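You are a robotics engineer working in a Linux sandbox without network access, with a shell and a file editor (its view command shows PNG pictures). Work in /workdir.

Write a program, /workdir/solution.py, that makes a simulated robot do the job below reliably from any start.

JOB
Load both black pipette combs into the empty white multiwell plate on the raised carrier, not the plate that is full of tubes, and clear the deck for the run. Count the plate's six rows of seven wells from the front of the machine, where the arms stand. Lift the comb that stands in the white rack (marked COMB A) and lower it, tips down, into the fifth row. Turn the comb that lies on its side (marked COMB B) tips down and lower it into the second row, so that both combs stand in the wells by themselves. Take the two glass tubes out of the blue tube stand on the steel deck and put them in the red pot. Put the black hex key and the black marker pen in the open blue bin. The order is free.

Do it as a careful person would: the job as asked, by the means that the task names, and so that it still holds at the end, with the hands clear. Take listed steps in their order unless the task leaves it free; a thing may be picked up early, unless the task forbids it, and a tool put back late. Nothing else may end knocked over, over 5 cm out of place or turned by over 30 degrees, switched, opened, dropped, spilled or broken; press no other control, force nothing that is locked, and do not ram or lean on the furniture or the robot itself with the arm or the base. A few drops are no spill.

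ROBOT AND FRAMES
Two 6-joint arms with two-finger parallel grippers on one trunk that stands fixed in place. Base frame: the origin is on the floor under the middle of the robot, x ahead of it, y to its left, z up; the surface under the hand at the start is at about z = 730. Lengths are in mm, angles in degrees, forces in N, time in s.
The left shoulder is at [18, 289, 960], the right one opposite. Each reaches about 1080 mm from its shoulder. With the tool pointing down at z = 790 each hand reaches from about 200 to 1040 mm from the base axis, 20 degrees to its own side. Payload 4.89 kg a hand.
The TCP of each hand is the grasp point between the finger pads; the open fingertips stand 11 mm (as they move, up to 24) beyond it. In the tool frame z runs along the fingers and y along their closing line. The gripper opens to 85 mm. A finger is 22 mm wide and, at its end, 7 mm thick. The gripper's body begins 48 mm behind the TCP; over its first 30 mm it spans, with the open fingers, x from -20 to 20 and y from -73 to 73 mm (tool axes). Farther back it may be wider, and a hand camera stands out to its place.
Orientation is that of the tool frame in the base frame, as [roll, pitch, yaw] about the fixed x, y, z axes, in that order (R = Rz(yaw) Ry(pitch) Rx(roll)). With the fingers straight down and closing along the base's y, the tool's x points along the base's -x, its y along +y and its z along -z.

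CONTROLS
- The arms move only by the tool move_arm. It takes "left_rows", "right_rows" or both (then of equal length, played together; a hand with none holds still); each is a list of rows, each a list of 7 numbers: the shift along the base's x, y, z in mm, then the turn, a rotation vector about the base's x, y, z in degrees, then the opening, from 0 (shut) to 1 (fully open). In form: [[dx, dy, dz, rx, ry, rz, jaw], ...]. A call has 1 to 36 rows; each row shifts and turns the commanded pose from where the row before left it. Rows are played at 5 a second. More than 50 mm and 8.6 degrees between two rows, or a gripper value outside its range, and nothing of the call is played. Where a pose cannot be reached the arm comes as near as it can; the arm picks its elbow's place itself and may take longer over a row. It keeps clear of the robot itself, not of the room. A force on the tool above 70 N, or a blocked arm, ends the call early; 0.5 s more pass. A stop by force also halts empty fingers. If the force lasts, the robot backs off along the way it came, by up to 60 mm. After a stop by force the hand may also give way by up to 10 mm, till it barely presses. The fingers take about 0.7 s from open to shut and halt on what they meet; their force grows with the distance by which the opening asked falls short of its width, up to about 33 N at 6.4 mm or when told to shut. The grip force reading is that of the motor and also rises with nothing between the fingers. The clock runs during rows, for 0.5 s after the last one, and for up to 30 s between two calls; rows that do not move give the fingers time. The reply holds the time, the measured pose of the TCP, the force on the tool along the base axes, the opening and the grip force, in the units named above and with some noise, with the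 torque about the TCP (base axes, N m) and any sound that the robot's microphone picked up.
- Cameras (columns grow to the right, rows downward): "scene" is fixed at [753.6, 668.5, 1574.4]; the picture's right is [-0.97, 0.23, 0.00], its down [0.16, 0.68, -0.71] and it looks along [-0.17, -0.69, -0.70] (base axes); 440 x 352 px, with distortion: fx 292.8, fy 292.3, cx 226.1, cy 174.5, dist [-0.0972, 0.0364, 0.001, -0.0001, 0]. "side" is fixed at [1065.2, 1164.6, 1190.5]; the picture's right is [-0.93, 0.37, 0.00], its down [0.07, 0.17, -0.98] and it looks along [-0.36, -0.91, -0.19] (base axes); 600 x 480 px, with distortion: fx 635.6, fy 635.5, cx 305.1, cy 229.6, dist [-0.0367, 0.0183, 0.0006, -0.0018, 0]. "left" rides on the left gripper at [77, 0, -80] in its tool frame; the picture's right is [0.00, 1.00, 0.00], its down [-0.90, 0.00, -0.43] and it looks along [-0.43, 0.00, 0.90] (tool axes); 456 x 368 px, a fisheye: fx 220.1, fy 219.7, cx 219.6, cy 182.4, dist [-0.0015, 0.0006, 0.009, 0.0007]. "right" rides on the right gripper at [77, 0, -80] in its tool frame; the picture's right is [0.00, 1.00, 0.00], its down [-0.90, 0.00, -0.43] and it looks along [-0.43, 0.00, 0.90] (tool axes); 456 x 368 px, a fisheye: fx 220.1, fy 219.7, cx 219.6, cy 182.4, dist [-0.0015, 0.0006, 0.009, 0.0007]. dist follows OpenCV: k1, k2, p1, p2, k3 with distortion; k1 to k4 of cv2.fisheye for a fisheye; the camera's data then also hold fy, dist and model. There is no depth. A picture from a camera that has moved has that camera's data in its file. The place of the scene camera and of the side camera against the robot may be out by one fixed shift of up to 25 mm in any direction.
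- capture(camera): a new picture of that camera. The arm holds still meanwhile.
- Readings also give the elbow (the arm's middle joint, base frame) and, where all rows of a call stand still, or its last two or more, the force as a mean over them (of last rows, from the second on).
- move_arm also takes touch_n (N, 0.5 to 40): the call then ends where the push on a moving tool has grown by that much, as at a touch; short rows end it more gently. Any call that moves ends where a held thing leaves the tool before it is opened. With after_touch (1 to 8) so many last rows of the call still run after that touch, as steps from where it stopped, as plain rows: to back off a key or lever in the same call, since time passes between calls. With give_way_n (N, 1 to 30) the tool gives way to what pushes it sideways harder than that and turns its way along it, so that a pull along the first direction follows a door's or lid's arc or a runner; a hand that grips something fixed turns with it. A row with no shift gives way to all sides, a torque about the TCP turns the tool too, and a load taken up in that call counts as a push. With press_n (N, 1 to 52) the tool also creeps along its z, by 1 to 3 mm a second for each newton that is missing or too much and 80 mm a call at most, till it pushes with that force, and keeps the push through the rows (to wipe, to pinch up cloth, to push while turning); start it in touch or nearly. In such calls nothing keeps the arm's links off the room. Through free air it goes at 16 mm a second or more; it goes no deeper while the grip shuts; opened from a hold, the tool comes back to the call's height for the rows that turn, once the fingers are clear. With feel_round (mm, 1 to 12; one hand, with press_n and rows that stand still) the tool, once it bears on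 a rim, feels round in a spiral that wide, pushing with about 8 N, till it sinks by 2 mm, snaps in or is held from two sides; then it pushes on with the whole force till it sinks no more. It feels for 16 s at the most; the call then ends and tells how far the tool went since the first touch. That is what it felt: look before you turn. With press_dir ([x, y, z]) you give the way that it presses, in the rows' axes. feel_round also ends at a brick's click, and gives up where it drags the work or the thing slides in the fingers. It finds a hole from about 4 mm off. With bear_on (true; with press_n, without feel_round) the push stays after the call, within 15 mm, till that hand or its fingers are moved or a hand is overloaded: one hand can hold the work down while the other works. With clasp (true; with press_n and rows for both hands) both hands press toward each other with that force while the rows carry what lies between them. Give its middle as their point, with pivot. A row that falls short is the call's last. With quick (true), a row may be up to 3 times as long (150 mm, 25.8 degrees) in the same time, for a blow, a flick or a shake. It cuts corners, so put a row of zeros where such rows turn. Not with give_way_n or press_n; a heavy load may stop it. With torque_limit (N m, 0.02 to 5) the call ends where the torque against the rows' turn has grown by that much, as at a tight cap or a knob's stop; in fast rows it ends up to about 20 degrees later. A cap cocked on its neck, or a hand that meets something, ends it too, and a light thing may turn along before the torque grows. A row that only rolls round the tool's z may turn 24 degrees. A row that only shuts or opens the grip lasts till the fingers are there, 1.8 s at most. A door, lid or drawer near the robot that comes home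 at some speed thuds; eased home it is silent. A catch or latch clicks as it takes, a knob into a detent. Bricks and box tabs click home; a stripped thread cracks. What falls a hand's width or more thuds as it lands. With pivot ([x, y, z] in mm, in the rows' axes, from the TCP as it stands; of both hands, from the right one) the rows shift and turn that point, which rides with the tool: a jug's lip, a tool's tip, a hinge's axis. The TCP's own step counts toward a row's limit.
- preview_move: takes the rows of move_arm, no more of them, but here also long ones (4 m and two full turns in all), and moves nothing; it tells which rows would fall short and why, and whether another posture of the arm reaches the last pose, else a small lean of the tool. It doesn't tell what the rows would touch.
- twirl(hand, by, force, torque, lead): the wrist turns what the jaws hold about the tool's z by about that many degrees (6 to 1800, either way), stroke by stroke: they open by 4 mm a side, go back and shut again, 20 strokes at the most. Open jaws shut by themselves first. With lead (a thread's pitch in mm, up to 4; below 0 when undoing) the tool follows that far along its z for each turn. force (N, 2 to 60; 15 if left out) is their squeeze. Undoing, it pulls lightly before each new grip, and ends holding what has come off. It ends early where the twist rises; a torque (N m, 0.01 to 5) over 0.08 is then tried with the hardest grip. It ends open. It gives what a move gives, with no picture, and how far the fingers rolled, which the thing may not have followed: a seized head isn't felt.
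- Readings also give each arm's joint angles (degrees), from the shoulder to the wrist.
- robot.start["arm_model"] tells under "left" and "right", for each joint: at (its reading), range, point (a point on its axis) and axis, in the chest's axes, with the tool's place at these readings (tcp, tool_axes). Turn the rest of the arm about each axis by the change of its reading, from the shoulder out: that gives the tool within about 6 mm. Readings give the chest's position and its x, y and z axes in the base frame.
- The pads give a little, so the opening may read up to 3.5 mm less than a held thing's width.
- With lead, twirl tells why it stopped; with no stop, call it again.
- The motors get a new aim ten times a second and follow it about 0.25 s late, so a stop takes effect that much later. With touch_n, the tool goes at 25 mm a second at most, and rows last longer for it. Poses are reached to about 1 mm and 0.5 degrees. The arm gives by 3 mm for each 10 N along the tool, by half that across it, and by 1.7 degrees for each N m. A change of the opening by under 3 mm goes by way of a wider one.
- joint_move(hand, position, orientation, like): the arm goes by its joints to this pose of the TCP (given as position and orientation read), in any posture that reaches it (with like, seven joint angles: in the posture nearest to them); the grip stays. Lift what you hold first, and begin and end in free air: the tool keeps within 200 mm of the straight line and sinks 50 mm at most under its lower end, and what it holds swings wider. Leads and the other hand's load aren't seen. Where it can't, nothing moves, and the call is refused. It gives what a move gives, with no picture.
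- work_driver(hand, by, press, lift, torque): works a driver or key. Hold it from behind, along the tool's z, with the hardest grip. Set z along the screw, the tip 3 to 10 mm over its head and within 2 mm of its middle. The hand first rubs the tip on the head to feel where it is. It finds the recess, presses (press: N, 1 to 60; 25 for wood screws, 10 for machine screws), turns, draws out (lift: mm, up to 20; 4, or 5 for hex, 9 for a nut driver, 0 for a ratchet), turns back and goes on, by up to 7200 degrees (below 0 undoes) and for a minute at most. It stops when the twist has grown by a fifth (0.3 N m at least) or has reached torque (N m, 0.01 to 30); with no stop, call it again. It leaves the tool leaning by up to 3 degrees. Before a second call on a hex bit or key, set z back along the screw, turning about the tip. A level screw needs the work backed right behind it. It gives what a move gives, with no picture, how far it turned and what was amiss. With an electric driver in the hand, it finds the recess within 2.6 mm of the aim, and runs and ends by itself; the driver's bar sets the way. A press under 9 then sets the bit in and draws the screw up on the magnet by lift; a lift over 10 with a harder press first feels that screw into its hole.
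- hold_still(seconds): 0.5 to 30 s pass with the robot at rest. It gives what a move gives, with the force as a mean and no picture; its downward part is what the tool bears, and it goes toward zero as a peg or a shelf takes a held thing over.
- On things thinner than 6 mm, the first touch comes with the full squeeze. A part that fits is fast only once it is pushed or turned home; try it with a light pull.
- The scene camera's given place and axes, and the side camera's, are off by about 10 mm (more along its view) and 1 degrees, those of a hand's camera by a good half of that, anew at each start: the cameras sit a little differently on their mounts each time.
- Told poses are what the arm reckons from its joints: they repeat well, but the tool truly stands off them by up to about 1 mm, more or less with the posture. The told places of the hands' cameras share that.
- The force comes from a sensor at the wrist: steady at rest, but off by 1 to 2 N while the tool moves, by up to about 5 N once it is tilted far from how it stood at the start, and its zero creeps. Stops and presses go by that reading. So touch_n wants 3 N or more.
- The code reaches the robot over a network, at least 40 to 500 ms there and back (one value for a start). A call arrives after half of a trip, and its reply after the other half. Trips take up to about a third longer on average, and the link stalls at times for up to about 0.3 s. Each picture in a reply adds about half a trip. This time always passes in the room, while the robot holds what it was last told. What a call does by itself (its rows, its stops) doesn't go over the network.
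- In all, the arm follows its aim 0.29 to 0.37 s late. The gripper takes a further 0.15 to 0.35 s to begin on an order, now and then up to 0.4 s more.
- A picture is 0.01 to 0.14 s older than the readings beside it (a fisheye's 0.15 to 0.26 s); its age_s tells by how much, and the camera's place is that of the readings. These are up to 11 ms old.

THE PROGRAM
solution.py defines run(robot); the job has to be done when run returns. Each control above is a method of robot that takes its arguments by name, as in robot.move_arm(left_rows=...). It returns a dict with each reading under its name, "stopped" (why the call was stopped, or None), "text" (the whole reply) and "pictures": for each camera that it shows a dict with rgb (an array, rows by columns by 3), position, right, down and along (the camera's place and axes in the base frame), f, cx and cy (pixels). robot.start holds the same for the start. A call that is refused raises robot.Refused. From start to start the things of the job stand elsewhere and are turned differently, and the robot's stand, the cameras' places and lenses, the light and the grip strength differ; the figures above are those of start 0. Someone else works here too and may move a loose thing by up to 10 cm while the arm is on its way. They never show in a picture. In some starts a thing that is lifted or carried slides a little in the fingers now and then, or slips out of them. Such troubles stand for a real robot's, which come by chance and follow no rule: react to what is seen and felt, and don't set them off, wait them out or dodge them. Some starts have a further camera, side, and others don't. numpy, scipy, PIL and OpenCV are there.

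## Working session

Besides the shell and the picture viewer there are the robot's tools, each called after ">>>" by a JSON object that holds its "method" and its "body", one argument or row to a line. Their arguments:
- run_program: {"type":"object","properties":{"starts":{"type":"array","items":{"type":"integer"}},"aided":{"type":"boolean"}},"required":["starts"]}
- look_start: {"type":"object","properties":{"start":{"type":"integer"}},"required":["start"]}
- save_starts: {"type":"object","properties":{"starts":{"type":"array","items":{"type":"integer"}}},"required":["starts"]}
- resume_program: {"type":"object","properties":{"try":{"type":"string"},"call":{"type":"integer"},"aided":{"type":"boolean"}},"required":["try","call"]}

Start 0 reads:
time: 0.0
left_position: [448.1, 155.6, 1222.6]
left_orientation: [179.9, 0.0, -180.0]
left_contact_force: [0.0, 0.0, 0.0]
left_wrist_torque: [0.0, 0.0, 0.0]
left_finger_gap: 85.3
left_grasp_force: 0.0
left_joint angles: [17.8, -4.5, 0.0, 82.5, 78.0, 90.1, 17.8]
left_elbow: [26.1, 422.9, 1384.1]
right_position: [478.0, -292.1, 1216.1]
right_orientation: [179.9, 0.0, 179.9]
right_contact_force: [0.0, 0.0, 0.0]
right_wrist_torque: [0.0, 0.0, 0.0]
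right_finger_gap: 85.3
right_grasp_force: 0.0
right_joint angles: [-0.9, -9.2, 0.0, 87.6, 78.4, 89.9, -0.8]
right_elbow: [-8.0, -412.1, 1380.1]
chest position: [0.0, 0.0, 960.0]
chest axes: [[1.0, 0.0, 0.0], [0.0, 1.0, 0.0], [0.0, 0.0, 1.0]]
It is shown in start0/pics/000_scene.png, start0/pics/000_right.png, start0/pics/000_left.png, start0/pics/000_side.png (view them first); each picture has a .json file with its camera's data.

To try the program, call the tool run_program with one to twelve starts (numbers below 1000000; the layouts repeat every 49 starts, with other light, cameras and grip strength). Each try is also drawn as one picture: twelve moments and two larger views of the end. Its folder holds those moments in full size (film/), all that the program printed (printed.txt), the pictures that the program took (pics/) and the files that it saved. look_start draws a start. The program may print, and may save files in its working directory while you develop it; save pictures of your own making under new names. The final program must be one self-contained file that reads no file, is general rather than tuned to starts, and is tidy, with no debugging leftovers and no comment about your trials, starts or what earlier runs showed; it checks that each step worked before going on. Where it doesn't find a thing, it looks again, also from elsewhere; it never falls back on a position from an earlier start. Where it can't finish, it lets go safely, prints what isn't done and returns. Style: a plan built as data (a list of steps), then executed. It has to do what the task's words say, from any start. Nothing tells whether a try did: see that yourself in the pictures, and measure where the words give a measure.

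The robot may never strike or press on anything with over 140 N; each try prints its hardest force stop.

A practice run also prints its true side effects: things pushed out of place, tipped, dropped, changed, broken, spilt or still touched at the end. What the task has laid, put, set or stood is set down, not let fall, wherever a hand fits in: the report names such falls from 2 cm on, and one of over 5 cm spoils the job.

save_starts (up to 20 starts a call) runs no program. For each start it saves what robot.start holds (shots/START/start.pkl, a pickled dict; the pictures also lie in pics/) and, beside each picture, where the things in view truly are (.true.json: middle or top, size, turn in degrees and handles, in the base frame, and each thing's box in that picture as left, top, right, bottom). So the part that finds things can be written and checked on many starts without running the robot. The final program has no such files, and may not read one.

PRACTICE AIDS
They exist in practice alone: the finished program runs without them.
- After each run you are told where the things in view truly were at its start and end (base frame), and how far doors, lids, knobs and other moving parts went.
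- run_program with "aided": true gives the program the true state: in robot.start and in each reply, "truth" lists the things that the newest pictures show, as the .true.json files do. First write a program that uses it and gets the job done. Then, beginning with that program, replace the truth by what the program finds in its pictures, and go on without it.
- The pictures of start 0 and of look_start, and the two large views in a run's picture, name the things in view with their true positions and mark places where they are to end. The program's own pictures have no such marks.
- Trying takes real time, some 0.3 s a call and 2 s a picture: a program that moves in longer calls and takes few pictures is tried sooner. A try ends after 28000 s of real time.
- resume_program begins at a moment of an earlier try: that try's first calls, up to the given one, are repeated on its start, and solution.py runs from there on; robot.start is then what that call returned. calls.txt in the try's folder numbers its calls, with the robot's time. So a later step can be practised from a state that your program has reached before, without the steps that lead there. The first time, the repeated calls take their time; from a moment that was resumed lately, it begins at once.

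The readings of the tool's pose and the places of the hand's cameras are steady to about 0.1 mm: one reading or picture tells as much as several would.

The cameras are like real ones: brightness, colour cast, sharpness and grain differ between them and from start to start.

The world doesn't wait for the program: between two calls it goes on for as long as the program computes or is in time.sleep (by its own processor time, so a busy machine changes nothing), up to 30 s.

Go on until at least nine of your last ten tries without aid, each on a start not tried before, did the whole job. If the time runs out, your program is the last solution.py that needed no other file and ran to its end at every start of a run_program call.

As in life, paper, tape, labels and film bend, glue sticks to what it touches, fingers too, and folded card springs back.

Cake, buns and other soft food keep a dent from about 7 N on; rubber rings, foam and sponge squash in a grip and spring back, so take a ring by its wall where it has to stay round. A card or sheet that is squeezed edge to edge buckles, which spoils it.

```bash
cd /workdir; ls -laR . | head -50; cat start0/pics/*.json; nproc; free -g; python3 -c "import sys, cv2, scipy, numpy; print(sys.version, cv2.__version__, scipy.__version__, numpy.__version__)"; pip list 2>/dev/null
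```

```text
.:
total 16
drwxr-xr-x  4 agent agent 4096 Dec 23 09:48 .
drwxr-xr-x 22 root  root  4096 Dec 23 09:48 ..
drwxr-xr-x  2 agent agent 4096 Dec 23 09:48 pics
drwxr-xr-x  3 agent agent 4096 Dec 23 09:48 start0

./pics:
total 8
drwxr-xr-x 2 agent agent 4096 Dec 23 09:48 .
drwxr-xr-x 4 agent agent 4096 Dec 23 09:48 ..

./start0:
total 12
drwxr-xr-x 3 agent agent 4096 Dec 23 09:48 .
drwxr-xr-x 4 agent agent 4096 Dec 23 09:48 ..
drwxr-xr-x 2 agent agent 4096 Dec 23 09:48 pics

./start0/pics:
total 1184
drwxr-xr-x 2 agent agent   4096 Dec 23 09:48 .
drwxr-xr-x 3 agent agent   4096 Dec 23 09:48 ..
-rw-r--r-- 1 agent agent    268 Jan  1  1970 000_left.json
-rw-r--r-- 1 agent agent 265853 Jan  1  1970 000_left.png
-rw-r--r-- 1 agent agent    270 Jan  1  1970 000_right.json
-rw-r--r-- 1 agent agent 279987 Jan  1  1970 000_right.png
-rw-r--r-- 1 agent agent    274 Jan  1  1970 000_scene.json
-rw-r--r-- 1 agent agent 259573 Jan  1  1970 000_scene.png
-rw-r--r-- 1 agent agent    277 Jan  1  1970 000_side.json
-rw-r--r-- 1 agent agent 372930 Jan  1  1970 000_side.png
{"position": [371.1, 156.9, 1303.1], "right": [0.0007, 1.0, 0.0016], "down": [0.9033, -0.0014, 0.4291], "along": [0.4291, 0.0011, -0.9033], "f": 220.1, "cx": 219.6, "cy": 182.4, "fy": 219.7, "dist": [-0.0015, 0.0006, 0.009, 0.0007], "model": "fisheye", "age_s": 0.185}{"position": [400.8, -290.7, 1298.2], "right": [0.0026, 1.0, 0.0004], "down": [0.9031, -0.0025, 0.4295], "along": [0.4295, -0.0007, -0.9031], "f": 220.1, "cx": 219.6, "cy": 182.4, "fy": 219.7, "dist": [-0.0015, 0.0006, 0.009, 0.0007], "model": "fisheye", "age_s": 0.189}{"position": [753.6, 668.5, 1574.4], "right": [-0.9724, 0.2332, 0.0], "down": [0.1634, 0.6814, -0.7134], "along": [-0.1664, -0.6938, -0.7007], "f": 292.8, "cx": 226.1, "cy": 174.5, "fy":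 292.3, "dist": [-0.0972, 0.0364, 0.001, -0.0001, 0], "model": "radial", "age_s": 0.121}{"position": [1065.2, 1164.6, 1190.5], "right": [-0.9298, 0.3681, 0.0], "down": [0.0681, 0.1721, -0.9827], "along": [-0.3618, -0.9137, -0.1851], "f": 635.6, "cx": 305.1, "cy": 229.6, "fy": 635.5, "dist": [-0.0367, 0.0183, 0.0006, -0.0018, 0], "model": "radial", "age_s": 0.109}2
               total        used        free      shared  buff/cache   available
Mem:               3           0           3           0           0           3
Swap:              0           0           0
3.13.15 (main, Aug  5 2026, 12:25:43) [GCC 15.3.0] 4.12.0 1.16.1 2.3.5
```

View /workdir/start0/pics/000_scene.png

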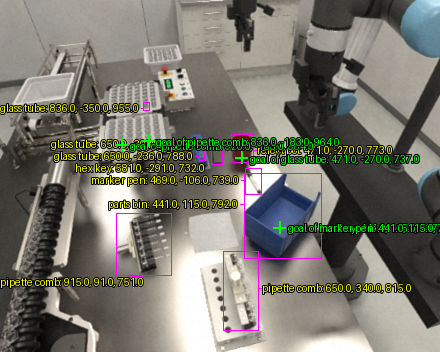

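View /workdir/start0/pics/000_right.png

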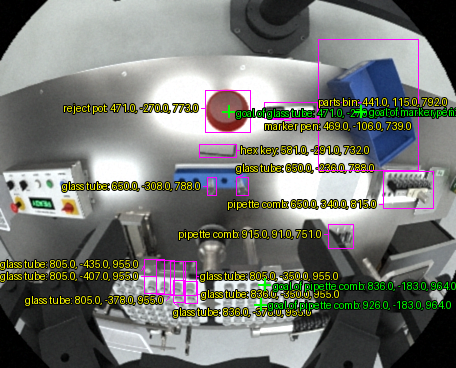

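View /workdir/start0/pics/000_left.png

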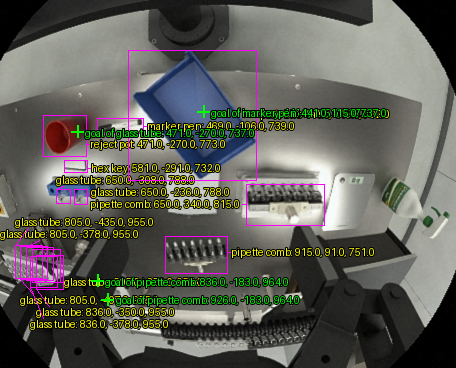

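View /workdir/start0/pics/000_side.png

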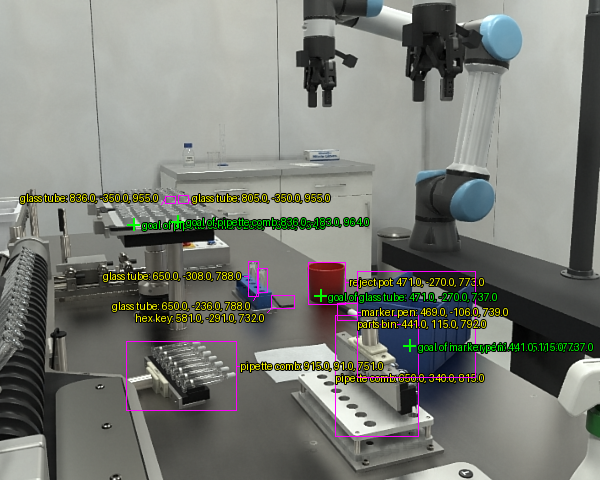

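>>> {"method": "save_starts", "body": {
  "starts": [0,1,2,3,4,5,6,7,8,9,10,11,12,13,14,15,16,17,18,19]
}}

```text
shots/0: start.pkl, pics/000_scene.true.json, pics/000_right.true.json, pics/000_left.true.json, pics/000_side.true.json
shots/1: start.pkl, pics/000_scene.true.json, pics/000_right.true.json, pics/000_left.true.json, pics/000_side.true.json
shots/2: start.pkl, pics/000_scene.true.json, pics/000_right.true.json, pics/000_left.true.json, pics/000_side.true.json
shots/3: start.pkl, pics/000_scene.true.json, pics/000_right.true.json, pics/000_left.true.json, pics/000_side.true.json
shots/4: start.pkl, pics/000_scene.true.json, pics/000_right.true.json, pics/000_left.true.json, pics/000_side.true.json
shots/5: start.pkl, pics/000_scene.true.json, pics/000_right.true.json, pics/000_left.true.json, pics/000_side.true.json
shots/6: start.pkl, pics/000_scene.true.json, pics/000_right.true.json, pics/000_left.true.json, pics/000_side.true.json
shots/7: start.pkl, pics/000_scene.true.json, pics/000_right.true.json, pics/000_left.true.json, pics/000_side.true.json
shots/8: start.pkl, pics/000_scene.true.json, pics/000_right.true.json, pics/000_left.true.json, pics/000_side.true.json
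shots/9: start.pkl, pics/000_scene.true.json, pics/000_right.true.json, pics/000_left.true.json, pics/000_side.true.json
shots/10: start.pkl, pics/000_scene.true.json, pics/000_right.true.json, pics/000_left.true.json, pics/000_side.true.json
shots/11: start.pkl, pics/000_scene.true.json, pics/000_right.true.json, pics/000_left.true.json, pics/000_side.true.json
shots/12: start.pkl, pics/000_scene.true.json, pics/000_right.true.json, pics/000_left.true.json, pics/000_side.true.json
shots/13: start.pkl, pics/000_scene.true.json, pics/000_right.true.json, pics/000_left.true.json, pics/000_side.true.json
shots/14: start.pkl, pics/000_scene.true.json, pics/000_right.true.json, pics/000_left.true.json, pics/000_side.true.json
shots/15: start.pkl, pics/000_scene.true.json, pics/000_right.true.json, pics/000_left.true.json, pics/000_side.true.json
shots/16: start.pkl, pics/000_scene.true.json, pics/000_right.true.json, pics/000_left.true.json, pics/000_side.true.json
shots/17: start.pkl, pics/000_scene.true.json, pics/000_right.true.json, pics/000_left.true.json, pics/000_side.true.json
shots/18: start.pkl, pics/000_scene.true.json, pics/000_right.true.json, pics/000_left.true.json, pics/000_side.true.json
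shots/19: start.pkl, pics/000_scene.true.json, pics/000_right.true.json, pics/000_left.true.json, pics/000_side.true.json
```

```bash
cd /workdir; ls -R shots/0; for c in scene right left side; do cat shots/0/pics/000_$c.true.json; echo; echo; done; python3 -c "
import pickle
d=pickle.load(open('shots/0/start.pkl','rb'))
for k,v in d.items():
    if k=='pictures':
        for c,p in v.items(): print(c,{a:(b if a!='rgb' else b.shape) for a,b in p.items()})
    else: print(k,repr(v))
"
```

```text
shots/0:
pics
start.pkl

shots/0/pics:
000_left.json
000_left.png
000_left.true.json
000_right.json
000_right.png
000_right.true.json
000_scene.json
000_scene.png
000_scene.true.json
000_side.json
000_side.png
000_side.true.json
{"time_s": 0.0, "things": [{"name": "pipette comb", "centre": [650.0, 340.0, 815.0], "size": [202.0, 43.0, 161.0], "yaw": -90.0, "tilt": 5, "foot_top_z": [733.0, 897.0], "handles": [[662.0, 340.0, 874.0]], "box": [223, 251, 258, 330]}, {"name": "left plate fifth row", "top": [926.0, -183.0, 964.0], "size": [188.0, 17.0], "yaw": -90.0}, {"name": "pipette comb", "centre": [915.0, 91.0, 751.0], "size": [202.0, 43.0, 161.0], "yaw": -82.0, "tilt": 90, "foot_top_z": [730.0, 773.0], "handles": [[974.0, 99.0, 745.0]], "box": [116, 213, 171, 275]}, {"name": "left plate second row", "top": [836.0, -183.0, 964.0], "size": [188.0, 17.0], "yaw": -90.0}, {"name": "glass tube", "centre": [650.0, -236.0, 788.0], "size": [23.0, 23.0, 92.0], "yaw": -90.0, "tilt": 3, "foot_top_z": [741.0, 835.0], "box": [199, 147, 204, 160]}, {"name": "reject pot", "centre": [471.0, -270.0, 773.0], "size": [94.0, 92.0, 85.0], "yaw": 15.0, "tilt": 0, "foot_top_z": [730.0, 815.0], "box": [231, 134, 253, 162]}, {"name": "glass tube", "centre": [650.0, -308.0, 788.0], "size": [23.0, 23.0, 92.0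], "yaw": -90.0, "tilt": 3, "foot_top_z": [741.0, 835.0], "box": [196, 137, 201, 149]}, {"name": "hex key", "centre": [581.0, -291.0, 732.0], "size": [95.0, 36.0, 5.0], "yaw": 84.0, "tilt": 0, "foot_top_z": [730.0, 735.0], "handles": [[595.0, -302.0, 732.0]], "box": [211, 149, 222, 164]}, {"name": "parts bin", "centre": [441.0, 115.0, 792.0], "size": [150.0, 235.0, 125.0], "yaw": -54.0, "tilt": 0, "foot_top_z": [730.0, 855.0], "handles": [[348.0, 48.0, 795.0]], "box": [244, 173, 321, 258]}, {"name": "marker pen", "centre": [469.0, -106.0, 739.0], "size": [135.0, 20.0, 18.0], "yaw": -84.0, "tilt": 0, "foot_top_z": [730.0, 748.0], "box": [245, 168, 261, 194]}, {"name": "glass tube", "centre": [805.0, -350.0, 955.0], "size": [23.0, 23.0, 92.0], "yaw": -90.0, "tilt": 0, "foot_top_z": [909.0, 1002.0]}, {"name": "glass tube", "centre": [805.0, -378.0, 955.0], "size": [23.0, 23.0, 92.0], "yaw": -90.0, "tilt": 0, "foot_top_z": [909.0, 1002.0]}, {"name": "glass tube", "centre": [805.0, -407.0, 955.0], "size": [23.0, 23.0, 92.0], "yaw": -90.0, "tilt": 0, "foot_top_z": [909.0, 1002.0]}, {"name": "glass tube", "centre": [805.0, -435.0, 955.0], "size": [23.0, 23.0, 92.0], "yaw": -90.0, "tilt": 0, "foot_top_z": [909.0, 1002.0]}, {"name": "glass tube", "centre": [836.0, -350.0, 955.0], "size": [23.0, 23.0, 92.0], "yaw": -90.0, "tilt": 0, "foot_top_z": [909.0, 1002.0], "box": [143, 102, 149, 110]}, {"name": "glass tube", "centre": [836.0, -378.0, 955.0], "size": [23.0, 23.0, 92.0], "yaw": -90.0, "tilt": 0, "foot_top_z": [909.0, 1002.0]}]}

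{"time_s": 0.0, "things": [{"name": "pipette comb", "centre": [650.0, 340.0, 815.0], "size": [202.0, 43.0, 161.0], "yaw": -90.0, "tilt": 5, "foot_top_z": [733.0, 897.0], "handles": [[662.0, 340.0, 874.0]], "box": [383, 171, 433, 208]}, {"name": "left plate fifth row", "top": [926.0, -183.0, 964.0], "size": [188.0, 17.0], "yaw": -90.0}, {"name": "pipette comb", "centre": [915.0, 91.0, 751.0], "size": [202.0, 43.0, 161.0], "yaw": -82.0, "tilt": 90, "foot_top_z": [730.0, 773.0], "handles": [[974.0, 99.0, 745.0]], "box": [328, 224, 353, 248]}, {"name": "left plate second row", "top": [836.0, -183.0, 964.0], "size": [188.0, 17.0], "yaw": -90.0}, {"name": "glass tube", "centre": [650.0, -236.0, 788.0], "size": [23.0, 23.0, 92.0], "yaw": -90.0, "tilt": 3, "foot_top_z": [741.0, 835.0], "box": [236, 177, 248, 195]}, {"name": "reject pot", "centre": [471.0, -270.0, 773.0], "size": [94.0, 92.0, 85.0], "yaw": 15.0, "tilt": 0, "foot_top_z": [730.0, 815.0], "box": [205, 90, 250, 132]}, {"name": "glass tube", "centre": [650.0, -308.0, 788.0], "size": [23.0, 23.0, 92.0], "yaw": -90.0, "tilt": 3, "foot_top_z": [741.0, 835.0], "box": [207, 177, 216, 195]}, {"name": "hex key", "centre": [581.0, -291.0, 732.0], "size": [95.0, 36.0, 5.0], "yaw": 84.0, "tilt": 0, "foot_top_z": [730.0, 735.0], "handles": [[595.0, -302.0, 732.0]], "box": [199, 144, 236, 157]}, {"name": "parts bin", "centre": [441.0, 115.0, 792.0], "size": [150.0, 235.0, 125.0], "yaw": -54.0, "tilt": 0, "foot_top_z": [730.0, 855.0], "handles": [[348.0, 48.0, 795.0]], "box": [318, 39, 418, 170]}, {"name": "marker pen", "centre": [469.0, -106.0, 739.0], "size": [135.0, 20.0, 18.0], "yaw": -84.0, "tilt": 0, "foot_top_z": [730.0, 748.0], "box": [264, 102, 317, 118]}, {"name": "glass tube", "centre": [805.0, -350.0, 955.0], "size": [23.0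, 23.0, 92.0], "yaw": -90.0, "tilt": 0, "foot_top_z": [909.0, 1002.0], "box": [183, 261, 196, 295]}, {"name": "glass tube", "centre": [805.0, -378.0, 955.0], "size": [23.0, 23.0, 92.0], "yaw": -90.0, "tilt": 0, "foot_top_z": [909.0, 1002.0], "box": [170, 261, 185, 295]}, {"name": "glass tube", "centre": [805.0, -407.0, 955.0], "size": [23.0, 23.0, 92.0], "yaw": -90.0, "tilt": 0, "foot_top_z": [909.0, 1002.0], "box": [156, 260, 174, 294]}, {"name": "glass tube", "centre": [805.0, -435.0, 955.0], "size": [23.0, 23.0, 92.0], "yaw": -90.0, "tilt": 0, "foot_top_z": [909.0, 1002.0], "box": [144, 259, 164, 293]}, {"name": "glass tube", "centre": [836.0, -350.0, 955.0], "size": [23.0, 23.0, 92.0], "yaw": -90.0, "tilt": 0, "foot_top_z": [909.0, 1002.0], "box": [185, 281, 197, 303]}, {"name": "glass tube", "centre": [836.0, -378.0, 955.0], "size": [23.0, 23.0, 92.0], "yaw": -90.0, "tilt": 0, "foot_top_z": [909.0, 1002.0], "box": [173, 280, 184, 302]}]}

{"time_s": 0.0, "things": [{"name": "pipette comb", "centre": [650.0, 340.0, 815.0], "size": [202.0, 43.0, 161.0], "yaw": -90.0, "tilt": 5, "foot_top_z": [733.0, 897.0], "handles": [[662.0, 340.0, 874.0]], "box": [246, 184, 324, 225]}, {"name": "left plate fifth row", "top": [926.0, -183.0, 964.0], "size": [188.0, 17.0], "yaw": -90.0}, {"name": "pipette comb", "centre": [915.0, 91.0, 751.0], "size": [202.0, 43.0, 161.0], "yaw": -82.0, "tilt": 90, "foot_top_z": [730.0, 773.0], "handles": [[974.0, 99.0, 745.0]], "box": [165, 236, 227, 273]}, {"name": "left plate second row", "top": [836.0, -183.0, 964.0], "size": [188.0, 17.0], "yaw": -90.0}, {"name": "glass tube", "centre": [650.0, -236.0, 788.0], "size": [23.0, 23.0, 92.0], "yaw": -90.0, "tilt": 3, "foot_top_z": [741.0, 835.0], "box": [74, 189, 87, 204]}, {"name": "reject pot", "centre":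 [471.0, -270.0, 773.0], "size": [94.0, 92.0, 85.0], "yaw": 15.0, "tilt": 0, "foot_top_z": [730.0, 815.0], "box": [43, 115, 86, 156]}, {"name": "glass tube", "centre": [650.0, -308.0, 788.0], "size": [23.0, 23.0, 92.0], "yaw": -90.0, "tilt": 3, "foot_top_z": [741.0, 835.0], "box": [56, 189, 70, 203]}, {"name": "hex key", "centre": [581.0, -291.0, 732.0], "size": [95.0, 36.0, 5.0], "yaw": 84.0, "tilt": 0, "foot_top_z": [730.0, 735.0], "handles": [[595.0, -302.0, 732.0]], "box": [64, 160, 87, 172]}, {"name": "parts bin", "centre": [441.0, 115.0, 792.0], "size": [150.0, 235.0, 125.0], "yaw": -54.0, "tilt": 0, "foot_top_z": [730.0, 855.0], "handles": [[348.0, 48.0, 795.0]], "box": [128, 50, 256, 180]}, {"name": "marker pen", "centre": [469.0, -106.0, 739.0], "size": [135.0, 20.0, 18.0], "yaw": -84.0, "tilt": 0, "foot_top_z": [730.0, 748.0], "box": [97, 118, 143, 133]}, {"name": "glass tube", "centre": [805.0, -350.0, 955.0], "size": [23.0, 23.0, 92.0], "yaw": -90.0, "tilt": 0, "foot_top_z": [909.0, 1002.0], "box": [32, 249, 60, 282]}, {"name": "glass tube", "centre": [805.0, -378.0, 955.0], "size": [23.0, 23.0, 92.0], "yaw": -90.0, "tilt": 0, "foot_top_z": [909.0, 1002.0], "box": [26, 247, 53, 280]}, {"name": "glass tube", "centre": [805.0, -407.0, 955.0], "size": [23.0, 23.0, 92.0], "yaw": -90.0, "tilt": 0, "foot_top_z": [909.0, 1002.0], "box": [20, 246, 47, 279]}, {"name": "glass tube", "centre": [805.0, -435.0, 955.0], "size": [23.0, 23.0, 92.0], "yaw": -90.0, "tilt": 0, "foot_top_z": [909.0, 1002.0], "box": [15, 245, 42, 278]}, {"name": "glass tube", "centre": [836.0, -350.0, 955.0], "size": [23.0, 23.0, 92.0], "yaw": -90.0, "tilt": 0, "foot_top_z": [909.0, 1002.0], "box": [36, 255, 63, 289]}, {"name": "glass tube", "centre": [836.0, -378.0, 955.0], "size": [23.0, 23.0,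 92.0], "yaw": -90.0, "tilt": 0, "foot_top_z": [909.0, 1002.0], "box": [30, 256, 57, 287]}]}

{"time_s": 0.0, "things": [{"name": "pipette comb", "centre": [650.0, 340.0, 815.0], "size": [202.0, 43.0, 161.0], "yaw": -90.0, "tilt": 5, "foot_top_z": [733.0, 897.0], "handles": [[662.0, 340.0, 874.0]], "box": [335, 315, 418, 436]}, {"name": "left plate fifth row", "top": [926.0, -183.0, 964.0], "size": [188.0, 17.0], "yaw": -90.0}, {"name": "pipette comb", "centre": [915.0, 91.0, 751.0], "size": [202.0, 43.0, 161.0], "yaw": -82.0, "tilt": 90, "foot_top_z": [730.0, 773.0], "handles": [[974.0, 99.0, 745.0]], "box": [126, 341, 236, 410]}, {"name": "left plate second row", "top": [836.0, -183.0, 964.0], "size": [188.0, 17.0], "yaw": -90.0}, {"name": "glass tube", "centre": [650.0, -236.0, 788.0], "size": [23.0, 23.0, 92.0], "yaw": -90.0, "tilt": 3, "foot_top_z": [741.0, 835.0], "box": [257, 268, 267, 292]}, {"name": "reject pot", "centre": [471.0, -270.0, 773.0], "size": [94.0, 92.0, 85.0], "yaw": 15.0, "tilt": 0, "foot_top_z": [730.0, 815.0], "box": [308, 262, 345, 304]}, {"name": "glass tube", "centre": [650.0, -308.0, 788.0], "size": [23.0, 23.0, 92.0], "yaw": -90.0, "tilt": 3, "foot_top_z": [741.0, 835.0], "box": [248, 261, 258, 296]}, {"name": "hex key", "centre": [581.0, -291.0, 732.0], "size": [95.0, 36.0, 5.0], "yaw": 84.0, "tilt": 0, "foot_top_z": [730.0, 735.0], "handles": [[595.0, -302.0, 732.0]], "box": [271, 295, 294, 308]}, {"name": "parts bin", "centre": [441.0, 115.0, 792.0], "size": [150.0, 235.0, 125.0], "yaw": -54.0, "tilt": 0, "foot_top_z": [730.0, 855.0], "handles": [[348.0, 48.0, 795.0]], "box": [357, 271, 475, 377]}, {"name": "marker pen", "centre": [469.0, -106.0, 739.0], "size": [135.0, 20.0, 18.0], "yaw": -84.0, "tilt": 0, "foot_top_z": [730.0, 748.0],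 "box": [337, 303, 357, 320]}, {"name": "glass tube", "centre": [805.0, -350.0, 955.0], "size": [23.0, 23.0, 92.0], "yaw": -90.0, "tilt": 0, "foot_top_z": [909.0, 1002.0], "box": [178, 195, 188, 203]}, {"name": "glass tube", "centre": [805.0, -378.0, 955.0], "size": [23.0, 23.0, 92.0], "yaw": -90.0, "tilt": 0, "foot_top_z": [909.0, 1002.0]}, {"name": "glass tube", "centre": [805.0, -407.0, 955.0], "size": [23.0, 23.0, 92.0], "yaw": -90.0, "tilt": 0, "foot_top_z": [909.0, 1002.0]}, {"name": "glass tube", "centre": [805.0, -435.0, 955.0], "size": [23.0, 23.0, 92.0], "yaw": -90.0, "tilt": 0, "foot_top_z": [909.0, 1002.0]}, {"name": "glass tube", "centre": [836.0, -350.0, 955.0], "size": [23.0, 23.0, 92.0], "yaw": -90.0, "tilt": 0, "foot_top_z": [909.0, 1002.0], "box": [165, 196, 175, 203]}, {"name": "glass tube", "centre": [836.0, -378.0, 955.0], "size": [23.0, 23.0, 92.0], "yaw": -90.0, "tilt": 0, "foot_top_z": [909.0, 1002.0]}]}

stopped None
text 'time: 0.0\nleft_position: [448.1, 155.6, 1222.6]\nleft_orientation: [179.9, 0.0, -180.0]\nleft_contact_force: [0.0, 0.0, 0.0]\nleft_wrist_torque: [0.0, 0.0, 0.0]\nleft_finger_gap: 85.3\nleft_grasp_force: 0.0\nleft_joint angles: [17.8, -4.5, 0.0, 82.5, 78.0, 90.1, 17.8]\nleft_elbow: [26.1, 422.9, 1384.1]\nright_position: [478.0, -292.1, 1216.1]\nright_orientation: [179.9, 0.0, 179.9]\nright_contact_force: [0.0, 0.0, 0.0]\nright_wrist_torque: [0.0, 0.0, 0.0]\nright_finger_gap: 85.3\nright_grasp_force: 0.0\nright_joint angles: [-0.9, -9.2, 0.0, 87.6, 78.4, 89.9, -0.8]\nright_elbow: [-8.0, -412.1, 1380.1]\nchest position: [0.0, 0.0, 960.0]\nchest axes: [[1.0, 0.0, 0.0], [0.0, 1.0, 0.0], [0.0, 0.0, 1.0]]'
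time 0.0
left_position [448.1, 155.6, 1222.6]
left_orientation [179.9, 0.0, -180.0]
left_contact_force [0.0, 0.0, 0.0]
left_wrist_torque [0.0, 0.0, 0.0]
left_finger_gap 85.3
left_grasp_force 0.0
left_joint angles [17.8, -4.5, 0.0, 82.5, 78.0, 90.1, 17.8]
left_elbow [26.1, 422.9, 1384.1]
right_position [478.0, -292.1, 1216.1]
right_orientation [179.9, 0.0, 179.9]
right_contact_force [0.0, 0.0, 0.0]
right_wrist_torque [0.0, 0.0, 0.0]
right_finger_gap 85.3
right_grasp_force 0.0
right_joint angles [-0.9, -9.2, 0.0, 87.6, 78.4, 89.9, -0.8]
right_elbow [-8.0, -412.1, 1380.1]
chest position [0.0, 0.0, 960.0]
chest axes [[1.0, 0.0, 0.0], [0.0, 1.0, 0.0], [0.0, 0.0, 1.0]]
scene {'position': array([ 753.6,  668.5, 1574.4]), 'right': array([-0.9724,  0.2332,  0.    ]), 'down': array([ 0.1634,  0.6814, -0.7134]), 'along': array([-0.1664, -0.6938, -0.7007]), 'f': 292.8, 'cx': 226.1, 'cy': 174.5, 'fy': 292.3, 'dist': array([-0.0972,  0.0364,  0.001 , -0.0001,  0.    ]), 'model': 'radial', 'age_s': 0.121, 'rgb': (352, 440, 3)}
right {'position': array([ 400.8, -290.7, 1298.2]), 'right': array([2.6e-03, 1.0e+00, 4.0e-04]), 'down': array([ 0.9031, -0.0025,  0.4295]), 'along': array([ 4.295e-01, -7.000e-04, -9.031e-01]), 'f': 220.1, 'cx': 219.6, 'cy': 182.4, 'fy': 219.7, 'dist': array([-0.0015,  0.0006,  0.009 ,  0.0007]), 'model': 'fisheye', 'age_s': 0.189, 'rgb': (368, 456, 3)}
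left {'position': array([ 371.1,  156.9, 1303.1]), 'right': array([7.0e-04, 1.0e+00, 1.6e-03]), 'down': array([ 0.9033, -0.0014,  0.4291]), 'along': array([ 0.4291,  0.0011, -0.9033]), 'f': 220.1, 'cx': 219.6, 'cy': 182.4, 'fy': 219.7, 'dist': array([-0.0015,  0.0006,  0.009 ,  0.0007]), 'model': 'fisheye', 'age_s': 0.185, 'rgb': (368, 456, 3)}
side {'position': array([1065.2, 1164.6, 1190.5]), 'right': array([-0.9298,  0.3681,  0.    ]), 'down': array([ 0.0681,  0.1721, -0.9827]), 'along': array([-0.3618, -0.9137, -0.1851]), 'f': 635.6, 'cx': 305.1, 'cy': 229.6, 'fy': 635.5, 'dist': array([-0.0367,  0.0183,  0.0006, -0.0018,  0.    ]), 'model': 'radial', 'age_s': 0.109, 'rgb': (480, 600, 3)}
arm_model {'left': {'at': [17.77, -4.46, 0.0, 82.52, 77.99, 90.13, 17.79], 'range': [[-170.0, 170.0], [-95.0, 112.0], [0.0, 0.0], [2.0, 164.0], [-66.0, 273.0], [-170.0, 170.0], [-175.0, 175.0]], 'point': [[60.0, 420.0, 0.0], [17.9, 288.6, 0.0], [17.9, 288.6, 0.0], [26.4, 423.4, 423.7], [391.6, 306.4, 504.8], [352.9, 185.5, 504.8], [448.1, 155.2, 404.7]], 'axis': [[0.0, 0.0, -1.0], [0.3051, 0.9523, 0.0], [0.0, 0.0, 0.0], [0.3051, 0.9523, 0.0], [-0.3051, -0.9523, 0.0], [0.9523, -0.3051, -0.0012], [0.0004, -0.0026, 1.0]], 'slides': [False, False, False, False, False, False, False], 'tcp': [448.0, 155.6, 262.7], 'tool_axes': [[-1.0, -0.0005, 0.0004], [-0.0005, 1.0, 0.0026], [-0.0004, 0.0026, -1.0]]}, 'right': {'at': [-0.89, -9.21, 0.0, 87.63, 78.43, 89.92, -0.81], 'range': [[-170.0, 170.0], [-95.0, 112.0], [0.0, 0.0], [2.0, 164.0], [-66.0, 273.0], [-170.0, 170.0], [-175.0, 175.0]], 'point': [[60.0, -420.0, 0.0], [62.1, -282.0, 0.0], [62.1, -282.0, 0.0], [-7.9, -412.0, 419.5], [376.0, -417.9, 498.2], [378.0, -290.9, 498.2], [478.0, -292.3, 398.3]], 'axis': [[0.0, 0.0, 1.0], [0.0155, 0.9999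, 0.0], [0.0, 0.0, 0.0], [0.0155, 0.9999, 0.0], [-0.0155, -0.9999, 0.0], [-0.9999, 0.0155, -0.0003], [0.0003, 0.0014, -1.0]], 'slides': [False, False, False, False, False, False, False], 'tcp': [478.1, -292.1, 256.2], 'tool_axes': [[-1.0, 0.0014, -0.0003], [0.0014, 1.0, 0.0014], [0.0003, 0.0014, -1.0]]}}
```

>>> {"method": "save_starts", "body": {
  "starts": [20,21,22,23,24,25,26,27,28,29,30,31,32,33,34,35,36,37,38,39]
}}

```text
shots/20: start.pkl, pics/000_scene.true.json, pics/000_right.true.json, pics/000_left.true.json, pics/000_side.true.json
shots/21: start.pkl, pics/000_scene.true.json, pics/000_right.true.json, pics/000_left.true.json, pics/000_side.true.json
shots/22: start.pkl, pics/000_scene.true.json, pics/000_right.true.json, pics/000_left.true.json, pics/000_side.true.json
shots/23: start.pkl, pics/000_scene.true.json, pics/000_right.true.json, pics/000_left.true.json, pics/000_side.true.json
shots/24: start.pkl, pics/000_scene.true.json, pics/000_right.true.json, pics/000_left.true.json, pics/000_side.true.json
shots/25: start.pkl, pics/000_scene.true.json, pics/000_right.true.json, pics/000_left.true.json, pics/000_side.true.json
shots/26: start.pkl, pics/000_scene.true.json, pics/000_right.true.json, pics/000_left.true.json, pics/000_side.true.json
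shots/27: start.pkl, pics/000_scene.true.json, pics/000_right.true.json, pics/000_left.true.json, pics/000_side.true.json
shots/28: start.pkl, pics/000_scene.true.json, pics/000_right.true.json, pics/000_left.true.json, pics/000_side.true.json
shots/29: start.pkl, pics/000_scene.true.json, pics/000_right.true.json, pics/000_left.true.json, pics/000_side.true.json
shots/30: start.pkl, pics/000_scene.true.json, pics/000_right.true.json, pics/000_left.true.json, pics/000_side.true.json
shots/31: start.pkl, pics/000_scene.true.json, pics/000_right.true.json, pics/000_left.true.json, pics/000_side.true.json
shots/32: start.pkl, pics/000_scene.true.json, pics/000_right.true.json, pics/000_left.true.json, pics/000_side.true.json
shots/33: start.pkl, pics/000_scene.true.json, pics/000_right.true.json, pics/000_left.true.json, pics/000_side.true.json
shots/34: start.pkl, pics/000_scene.true.json, pics/000_right.true.json, pics/000_left.true.json, pics/000_side.true.json
shots/35: start.pkl, pics/000_scene.true.json, pics/000_right.true.json, pics/000_left.true.json, pics/000_side.true.json
shots/36: start.pkl, pics/000_scene.true.json, pics/000_right.true.json, pics/000_left.true.json, pics/000_side.true.json
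shots/37: start.pkl, pics/000_scene.true.json, pics/000_right.true.json, pics/000_left.true.json, pics/000_side.true.json
shots/38: start.pkl, pics/000_scene.true.json, pics/000_right.true.json, pics/000_left.true.json, pics/000_side.true.json
shots/39: start.pkl, pics/000_scene.true.json, pics/000_right.true.json, pics/000_left.true.json, pics/000_side.true.json
```

>>> {"method": "save_starts", "body": {
  "starts": [40,41,42,43,44,45,46,47,48]
}}

```text
shots/40: start.pkl, pics/000_scene.true.json, pics/000_right.true.json, pics/000_left.true.json, pics/000_side.true.json
shots/41: start.pkl, pics/000_scene.true.json, pics/000_right.true.json, pics/000_left.true.json, pics/000_side.true.json
shots/42: start.pkl, pics/000_scene.true.json, pics/000_right.true.json, pics/000_left.true.json, pics/000_side.true.json
shots/43: start.pkl, pics/000_scene.true.json, pics/000_right.true.json, pics/000_left.true.json, pics/000_side.true.json
shots/44: start.pkl, pics/000_scene.true.json, pics/000_right.true.json, pics/000_left.true.json, pics/000_side.true.json
shots/45: start.pkl, pics/000_scene.true.json, pics/000_right.true.json, pics/000_left.true.json, pics/000_side.true.json
shots/46: start.pkl, pics/000_scene.true.json, pics/000_right.true.json, pics/000_left.true.json, pics/000_side.true.json
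shots/47: start.pkl, pics/000_scene.true.json, pics/000_right.true.json, pics/000_left.true.json, pics/000_side.true.json
shots/48: start.pkl, pics/000_scene.true.json, pics/000_right.true.json, pics/000_left.true.json, pics/000_side.true.json
```

```bash
cd /workdir; mkdir -p dev tmp; cat > dev/tab.py <<'E'
import json,pickle,glob
import numpy as np
for s in range(49):
    d=pickle.load(open(f'shots/{s}/start.pkl','rb'))
    th={}
    for f in glob.glob(f'shots/{s}/pics/*.true.json'):
        for t in json.load(open(f))['things']:
            key=(t['name'],tuple(t.get('centre',t.get('top'))))
            th[key]=t
    out=[]
    for (n,c),t in sorted(th.items()):
        if n=='glass tube' and c[2]>900: continue
        if 'fifth' in n: continue
        nm={'pipette comb':'C','glass tube':'T','reject pot':'pot','hex key':'key','parts bin':'bin','marker pen':'pen','left plate second row':'r2'}.get(n,n)
        out.append(f"{nm}({c[0]:.0f},{c[1]:.0f}{','+str(int(c[2])) if nm in('C','r2') else ''};{t['yaw']:.0f}{'/'+str(t.get('tilt')) if nm in 'CT' else ''})")
    print(s,'S' if 'side' in d['pictures'] else '-',' '.join(out))
E
python3 dev/tab.py
```

```text
0 S T(650,-308;-90/3) T(650,-236;-90/3) key(581,-291;84) r2(836,-183,964;-90) pen(469,-106;-84) bin(441,115;-54) C(650,340,815;-90/5) C(915,91,751;-82/90) pot(471,-270;15)
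1 S T(600,-308;-90/3) T(600,-236;-90/3) key(558,-157;-151) r2(785,-183,964;-90) pen(461,-39;-13) bin(408,184;42) C(600,340,815;-90/5) C(865,91,751;-82/90) pot(386,-168;158)
2 S T(550,-308;-90/3) T(550,-236;-90/3) key(447,-59;1) r2(735,-183,964;-90) pen(581,-41;-35) bin(343,179;130) C(550,340,815;-90/5) C(815,91,751;-82/90) pot(426,-245;-9)
3 S T(650,-358;-90/3) T(650,-286;-90/3) key(570,-209;21) r2(835,-233,964;-90) pen(391,-179;154) bin(454,127;29) C(650,290,815;-90/5) C(915,41,751;-82/90) pot(456,-597;-160)
4 S T(650,-308;-90/3) T(650,-236;-90/3) key(584,-115;-92) r2(836,-183,964;-90) pen(406,-114;-65) bin(463,163;-2) C(650,340,815;-90/5) C(915,91,751;-82/90) pot(410,-397;-19)
5 S T(650,-308;-90/3) T(650,-236;-90/3) key(541,-37;-32) r2(835,-183,964;-90) pen(403,-123;49) bin(457,181;-60) C(650,340,815;-90/5) C(915,91,751;-82/90) pot(408,-401;69)
6 S T(550,-258;-90/3) T(550,-186;-90/3) key(583,11;31) r2(735,-133,964;-90) pen(294,-115;59) bin(336,197;99) C(550,390,815;-90/5) C(815,141,751;-82/90) pot(299,-264;-13)
7 S T(550,-308;-90/3) T(550,-236;-90/3) key(553,-75;42) r2(735,-183,964;-90) pen(320,-164;-21) bin(346,113;-83) C(550,340,815;-90/5) C(815,91,751;-82/90) pot(438,-305;-30)
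8 S T(600,-358;-90/3) T(600,-286;-90/3) key(652,-153;107) r2(786,-233,964;-90) pen(421,-167;27) bin(399,99;34) C(600,290,815;-90/5) C(865,41,751;-82/90) pot(419,-472;165)
9 S T(600,-258;-90/3) T(600,-186;-90/3) key(632,-95;58) r2(785,-133,964;-90) pen(351,-138;112) bin(399,193;45) C(600,390,815;-90/5) C(865,141,751;-82/90) pot(352,-386;53)
10 S T(650,-258;-90/3) T(650,-186;-90/3) key(740,-11;-111) r2(835,-133,964;-90) pen(505,-217;0) bin(452,189;-166) C(650,390,815;-90/5) C(915,141,751;-82/90) pot(500,-347;-27)
11 S T(600,-308;-90/3) T(600,-236;-90/3) key(615,-123;162) r2(785,-183,964;-90) pen(484,-42;130) bin(401,173;-51) C(600,340,815;-90/5) C(865,91,751;-82/90) pot(398,-475;138)
12 S T(600,-258;-90/3) T(600,-186;-90/3) key(542,-22;-57) r2(785,-133,964;-90) pen(364,-168;-8) bin(400,231;-52) C(600,390,815;-90/5) C(865,141,751;-82/90) pot(423,-368;59)
13 S T(550,-308;-90/3) T(550,-236;-90/3) key(604,-87;-39) r2(735,-183,964;-90) pen(458,-49;-179) bin(365,145;152) C(550,340,815;-90/5) C(815,91,751;-82/90) pot(451,-396;-176)
14 S T(650,-308;-90/3) T(650,-236;-90/3) key(730,-90;-114) r2(836,-183,964;-90) pen(536,-309;128) bin(440,179;149) C(650,340,815;-90/5) C(915,91,751;-82/90) pot(451,-453;27)
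15 S T(600,-258;-90/3) T(600,-186;-90/3) key(356,-123;-60) r2(786,-133,964;-90) pen(493,-117;-135) bin(381,202;-28) C(600,390,815;-90/5) C(865,141,751;-82/90) pot(457,-455;154)
16 S T(600,-308;-90/3) T(600,-236;-90/3) key(469,-43;-74) r2(785,-183,964;-90) pen(417,-122;-98) bin(408,148;167) C(600,340,815;-90/5) C(865,91,751;-82/90) pot(327,-97;3)
17 S T(650,-308;-90/3) T(650,-236;-90/3) key(628,-139;142) r2(835,-183,964;-90) pen(396,-86;-5) bin(433,151;98) C(650,340,815;-90/5) C(915,91,751;-82/90) pot(377,-520;86)
18 S T(600,-308;-90/3) T(600,-236;-90/3) key(518,-245;76) r2(786,-183,964;-90) pen(449,-42;2) bin(398,169;48) C(600,340,815;-90/5) C(865,91,751;-82/90) pot(377,-210;176)
19 S T(550,-308;-90/3) T(550,-236;-90/3) key(435,-274;-12) r2(736,-183,964;-90) pen(549,-25;-175) bin(341,114;-100) C(550,340,815;-90/5) C(815,91,751;-82/90) pot(336,-462;146)
20 S T(600,-358;-90/3) T(600,-286;-90/3) key(658,-140;-77) r2(785,-233,964;-90) pen(470,-121;-136) bin(401,38;85) C(600,290,815;-90/5) C(865,41,751;-82/90) pot(458,-464;179)
21 S T(600,-308;-90/3) T(600,-236;-90/3) key(478,-301;-30) r2(785,-183,964;-90) pen(347,0;140) bin(410,200;0) C(600,340,815;-90/5) C(865,91,751;-82/90) pot(385,-173;145)
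22 S T(650,-258;-90/3) T(650,-186;-90/3) key(560,49;93) r2(836,-133,964;-90) pen(409,-164;-66) bin(417,233;5) C(650,390,815;-90/5) C(915,141,751;-82/90) pot(447,-490;-139)
23 S T(650,-308;-90/3) T(650,-236;-90/3) key(478,-128;-105) r2(836,-183,964;-90) pen(471,-282;106) bin(445,145;102) C(650,340,815;-90/5) C(915,91,751;-82/90) pot(430,-524;127)
24 S T(550,-258;-90/3) T(550,-186;-90/3) key(423,35;3) r2(735,-133,964;-90) pen(355,-63;-29) bin(342,209;140) C(550,390,815;-90/5) C(815,141,751;-82/90) pot(337,-217;4)
25 S T(600,-358;-90/3) T(600,-286;-90/3) key(649,-116;-59) r2(786,-233,964;-90) pen(336,-132;-69) bin(425,119;-16) C(600,290,815;-90/5) C(865,41,751;-82/90) pot(461,-272;152)
26 S T(600,-308;-90/3) T(600,-236;-90/3) key(621,-83;-142) r2(786,-183,964;-90) pen(317,-116;103) bin(393,91;173) C(600,340,815;-90/5) C(865,91,751;-82/90) pot(441,-483;170)
27 S T(650,-358;-90/3) T(650,-286;-90/3) key(468,-277;-55) r2(836,-233,964;-90) pen(404,-166;143) bin(451,126;51) C(650,290,815;-90/5) C(915,41,751;-82/90) pot(517,-476;-3)
28 S T(600,-358;-90/3) T(600,-286;-90/3) key(489,-287;5) r2(786,-233,964;-90) pen(428,-34;-25) bin(409,123;107) C(600,290,815;-90/5) C(865,41,751;-82/90) pot(341,-557;144)
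29 S T(600,-308;-90/3) T(600,-236;-90/3) key(512,-8;97) r2(785,-183,964;-90) pen(454,-151;-124) bin(410,200;0) C(600,340,815;-90/5) C(865,91,751;-82/90) pot(401,-381;16)
30 S T(550,-358;-90/3) T(550,-286;-90/3) key(430,-54;-3) r2(736,-233,964;-90) pen(302,-107;-43) bin(360,150;0) C(550,290,815;-90/5) C(815,41,751;-82/90) pot(506,-551;-63)
31 S T(600,-258;-90/3) T(600,-186;-90/3) key(508,1;-148) r2(786,-133,964;-90) pen(347,-63;-86) bin(399,199;92) C(600,390,815;-90/5) C(865,141,751;-82/90) pot(438,-213;-150)
32 S T(650,-308;-90/3) T(650,-236;-90/3) key(547,-93;60) r2(836,-183,964;-90) pen(529,-216;143) bin(448,162;-153) C(650,340,815;-90/5) C(915,91,751;-82/90) pot(504,-514;85)
33 S T(550,-308;-90/3) T(550,-236;-90/3) key(325,-189;48) r2(735,-183,964;-90) pen(298,-29;143) bin(378,194;0) C(550,340,815;-90/5) C(815,91,751;-82/90) pot(408,-411;-70)
34 S T(650,-308;-90/3) T(650,-236;-90/3) key(697,-40;-155) r2(835,-183,964;-90) pen(488,-47;25) bin(483,206;169) C(650,340,815;-90/5) C(915,91,751;-82/90) pot(412,-489;152)
35 S T(600,-258;-90/3) T(600,-186;-90/3) key(683,-146;-78) r2(786,-133,964;-90) pen(421,-170;-94) bin(375,241;-179) C(600,390,815;-90/5) C(865,141,751;-82/90) pot(462,-400;-158)
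36 S T(600,-308;-90/3) T(600,-236;-90/3) key(491,-34;-108) r2(785,-183,964;-90) pen(603,-103;-27) bin(439,157;-16) C(600,340,815;-90/5) C(865,91,751;-82/90) pot(434,-446;99)
37 S T(600,-258;-90/3) T(600,-186;-90/3) key(536,-96;23) r2(785,-133,964;-90) pen(542,-15;175) bin(392,208;107) C(600,390,815;-90/5) C(865,141,751;-82/90) pot(337,-229;12)
38 S T(650,-308;-90/3) T(650,-236;-90/3) key(723,-163;-150) r2(836,-183,964;-90) pen(398,-126;-27) bin(440,121;120) C(650,340,815;-90/5) C(915,91,751;-82/90) pot(446,-498;112)
39 S T(550,-358;-90/3) T(550,-286;-90/3) key(568,-89;-9) r2(736,-233,964;-90) pen(308,-310;130) bin(325,-29;-2) C(550,290,815;-90/5) C(815,41,751;-82/90) pot(441,-271;-160)
40 S T(600,-358;-90/3) T(600,-286;-90/3) key(375,-192;-69) r2(785,-233,964;-90) pen(512,-349;-118) bin(415,107;6) C(600,290,815;-90/5) C(865,41,751;-82/90) pot(496,-523;-78)
41 S T(550,-308;-90/3) T(550,-236;-90/3) key(571,-93;163) r2(735,-183,964;-90) pen(381,-158;41) bin(351,206;-153) C(550,340,815;-90/5) C(815,91,751;-82/90) pot(406,-323;-60)
42 S T(650,-308;-90/3) T(650,-236;-90/3) key(612,-113;-30) r2(836,-183,964;-90) pen(421,-67;-155) bin(418,150;175) C(650,340,815;-90/5) C(915,91,751;-82/90) pot(406,-222;3)
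43 S T(600,-258;-90/3) T(600,-186;-90/3) key(694,-133;-156) r2(785,-133,964;-90) pen(445,-13;38) bin(402,198;39) C(600,390,815;-90/5) C(865,141,751;-82/90) pot(475,-234;131)
44 S T(600,-308;-90/3) T(600,-236;-90/3) key(668,-118;75) r2(786,-183,964;-90) pen(427,-103;-83) bin(400,103;-76) C(600,340,815;-90/5) C(865,91,751;-82/90) pot(340,-251;173)
45 S T(600,-258;-90/3) T(600,-186;-90/3) key(459,-66;107) r2(785,-133,964;-90) pen(531,-97;-98) bin(417,169;179) C(600,390,815;-90/5) C(865,141,751;-82/90) pot(414,-209;84)
46 S T(650,-308;-90/3) T(650,-236;-90/3) key(722,-155;-98) r2(836,-183,964;-90) pen(437,13;14) bin(452,178;1) C(650,340,815;-90/5) C(915,91,751;-82/90) pot(489,-547;31)
47 S T(650,-308;-90/3) T(650,-236;-90/3) key(554,-62;155) r2(836,-183,964;-90) pen(433,-15;92) bin(460,200;0) C(650,340,815;-90/5) C(915,91,751;-82/90) pot(499,-460;40)
48 S T(600,-358;-90/3) T(600,-286;-90/3) key(651,-146;8) r2(786,-233,964;-90) pen(420,-237;154) bin(371,85;166) C(600,290,815;-90/5) C(865,41,751;-82/90) pot(422,-548;81)
```

```bash
cd /workdir; cat > dev/up.py <<'E'
import sys,cv2,numpy as np
# usage: up.py out scale cols files...
out,sc,cols=sys.argv[1],float(sys.argv[2]),int(sys.argv[3])
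ims=[]
for f in sys.argv[4:]:
    crop=None
    if ':' in f:
        f,c=f.split(':'); crop=[int(v) for v in c.split(',')]
    im=cv2.imread(f)
    if crop: im=im[crop[1]:crop[3],crop[0]:crop[2]]
    ims.append(cv2.resize(im,None,fx=sc,fy=sc,interpolation=cv2.INTER_CUBIC))
h=max(i.shape[0] for i in ims);w=max(i.shape[1] for i in ims)
rows=(len(ims)+cols-1)//cols
M=np.zeros((rows*h,cols*w,3),np.uint8)
for k,i in enumerate(ims):
    r,c=divmod(k,cols);M[r*h:r*h+i.shape[0],c*w:c*w+i.shape[1]]=i
cv2.imwrite(out,M)
E
python3 dev/up.py tmp/a.png 2 2 shots/0/pics/000_{scene,side,left,right}.png
```

```text
(no output)
```

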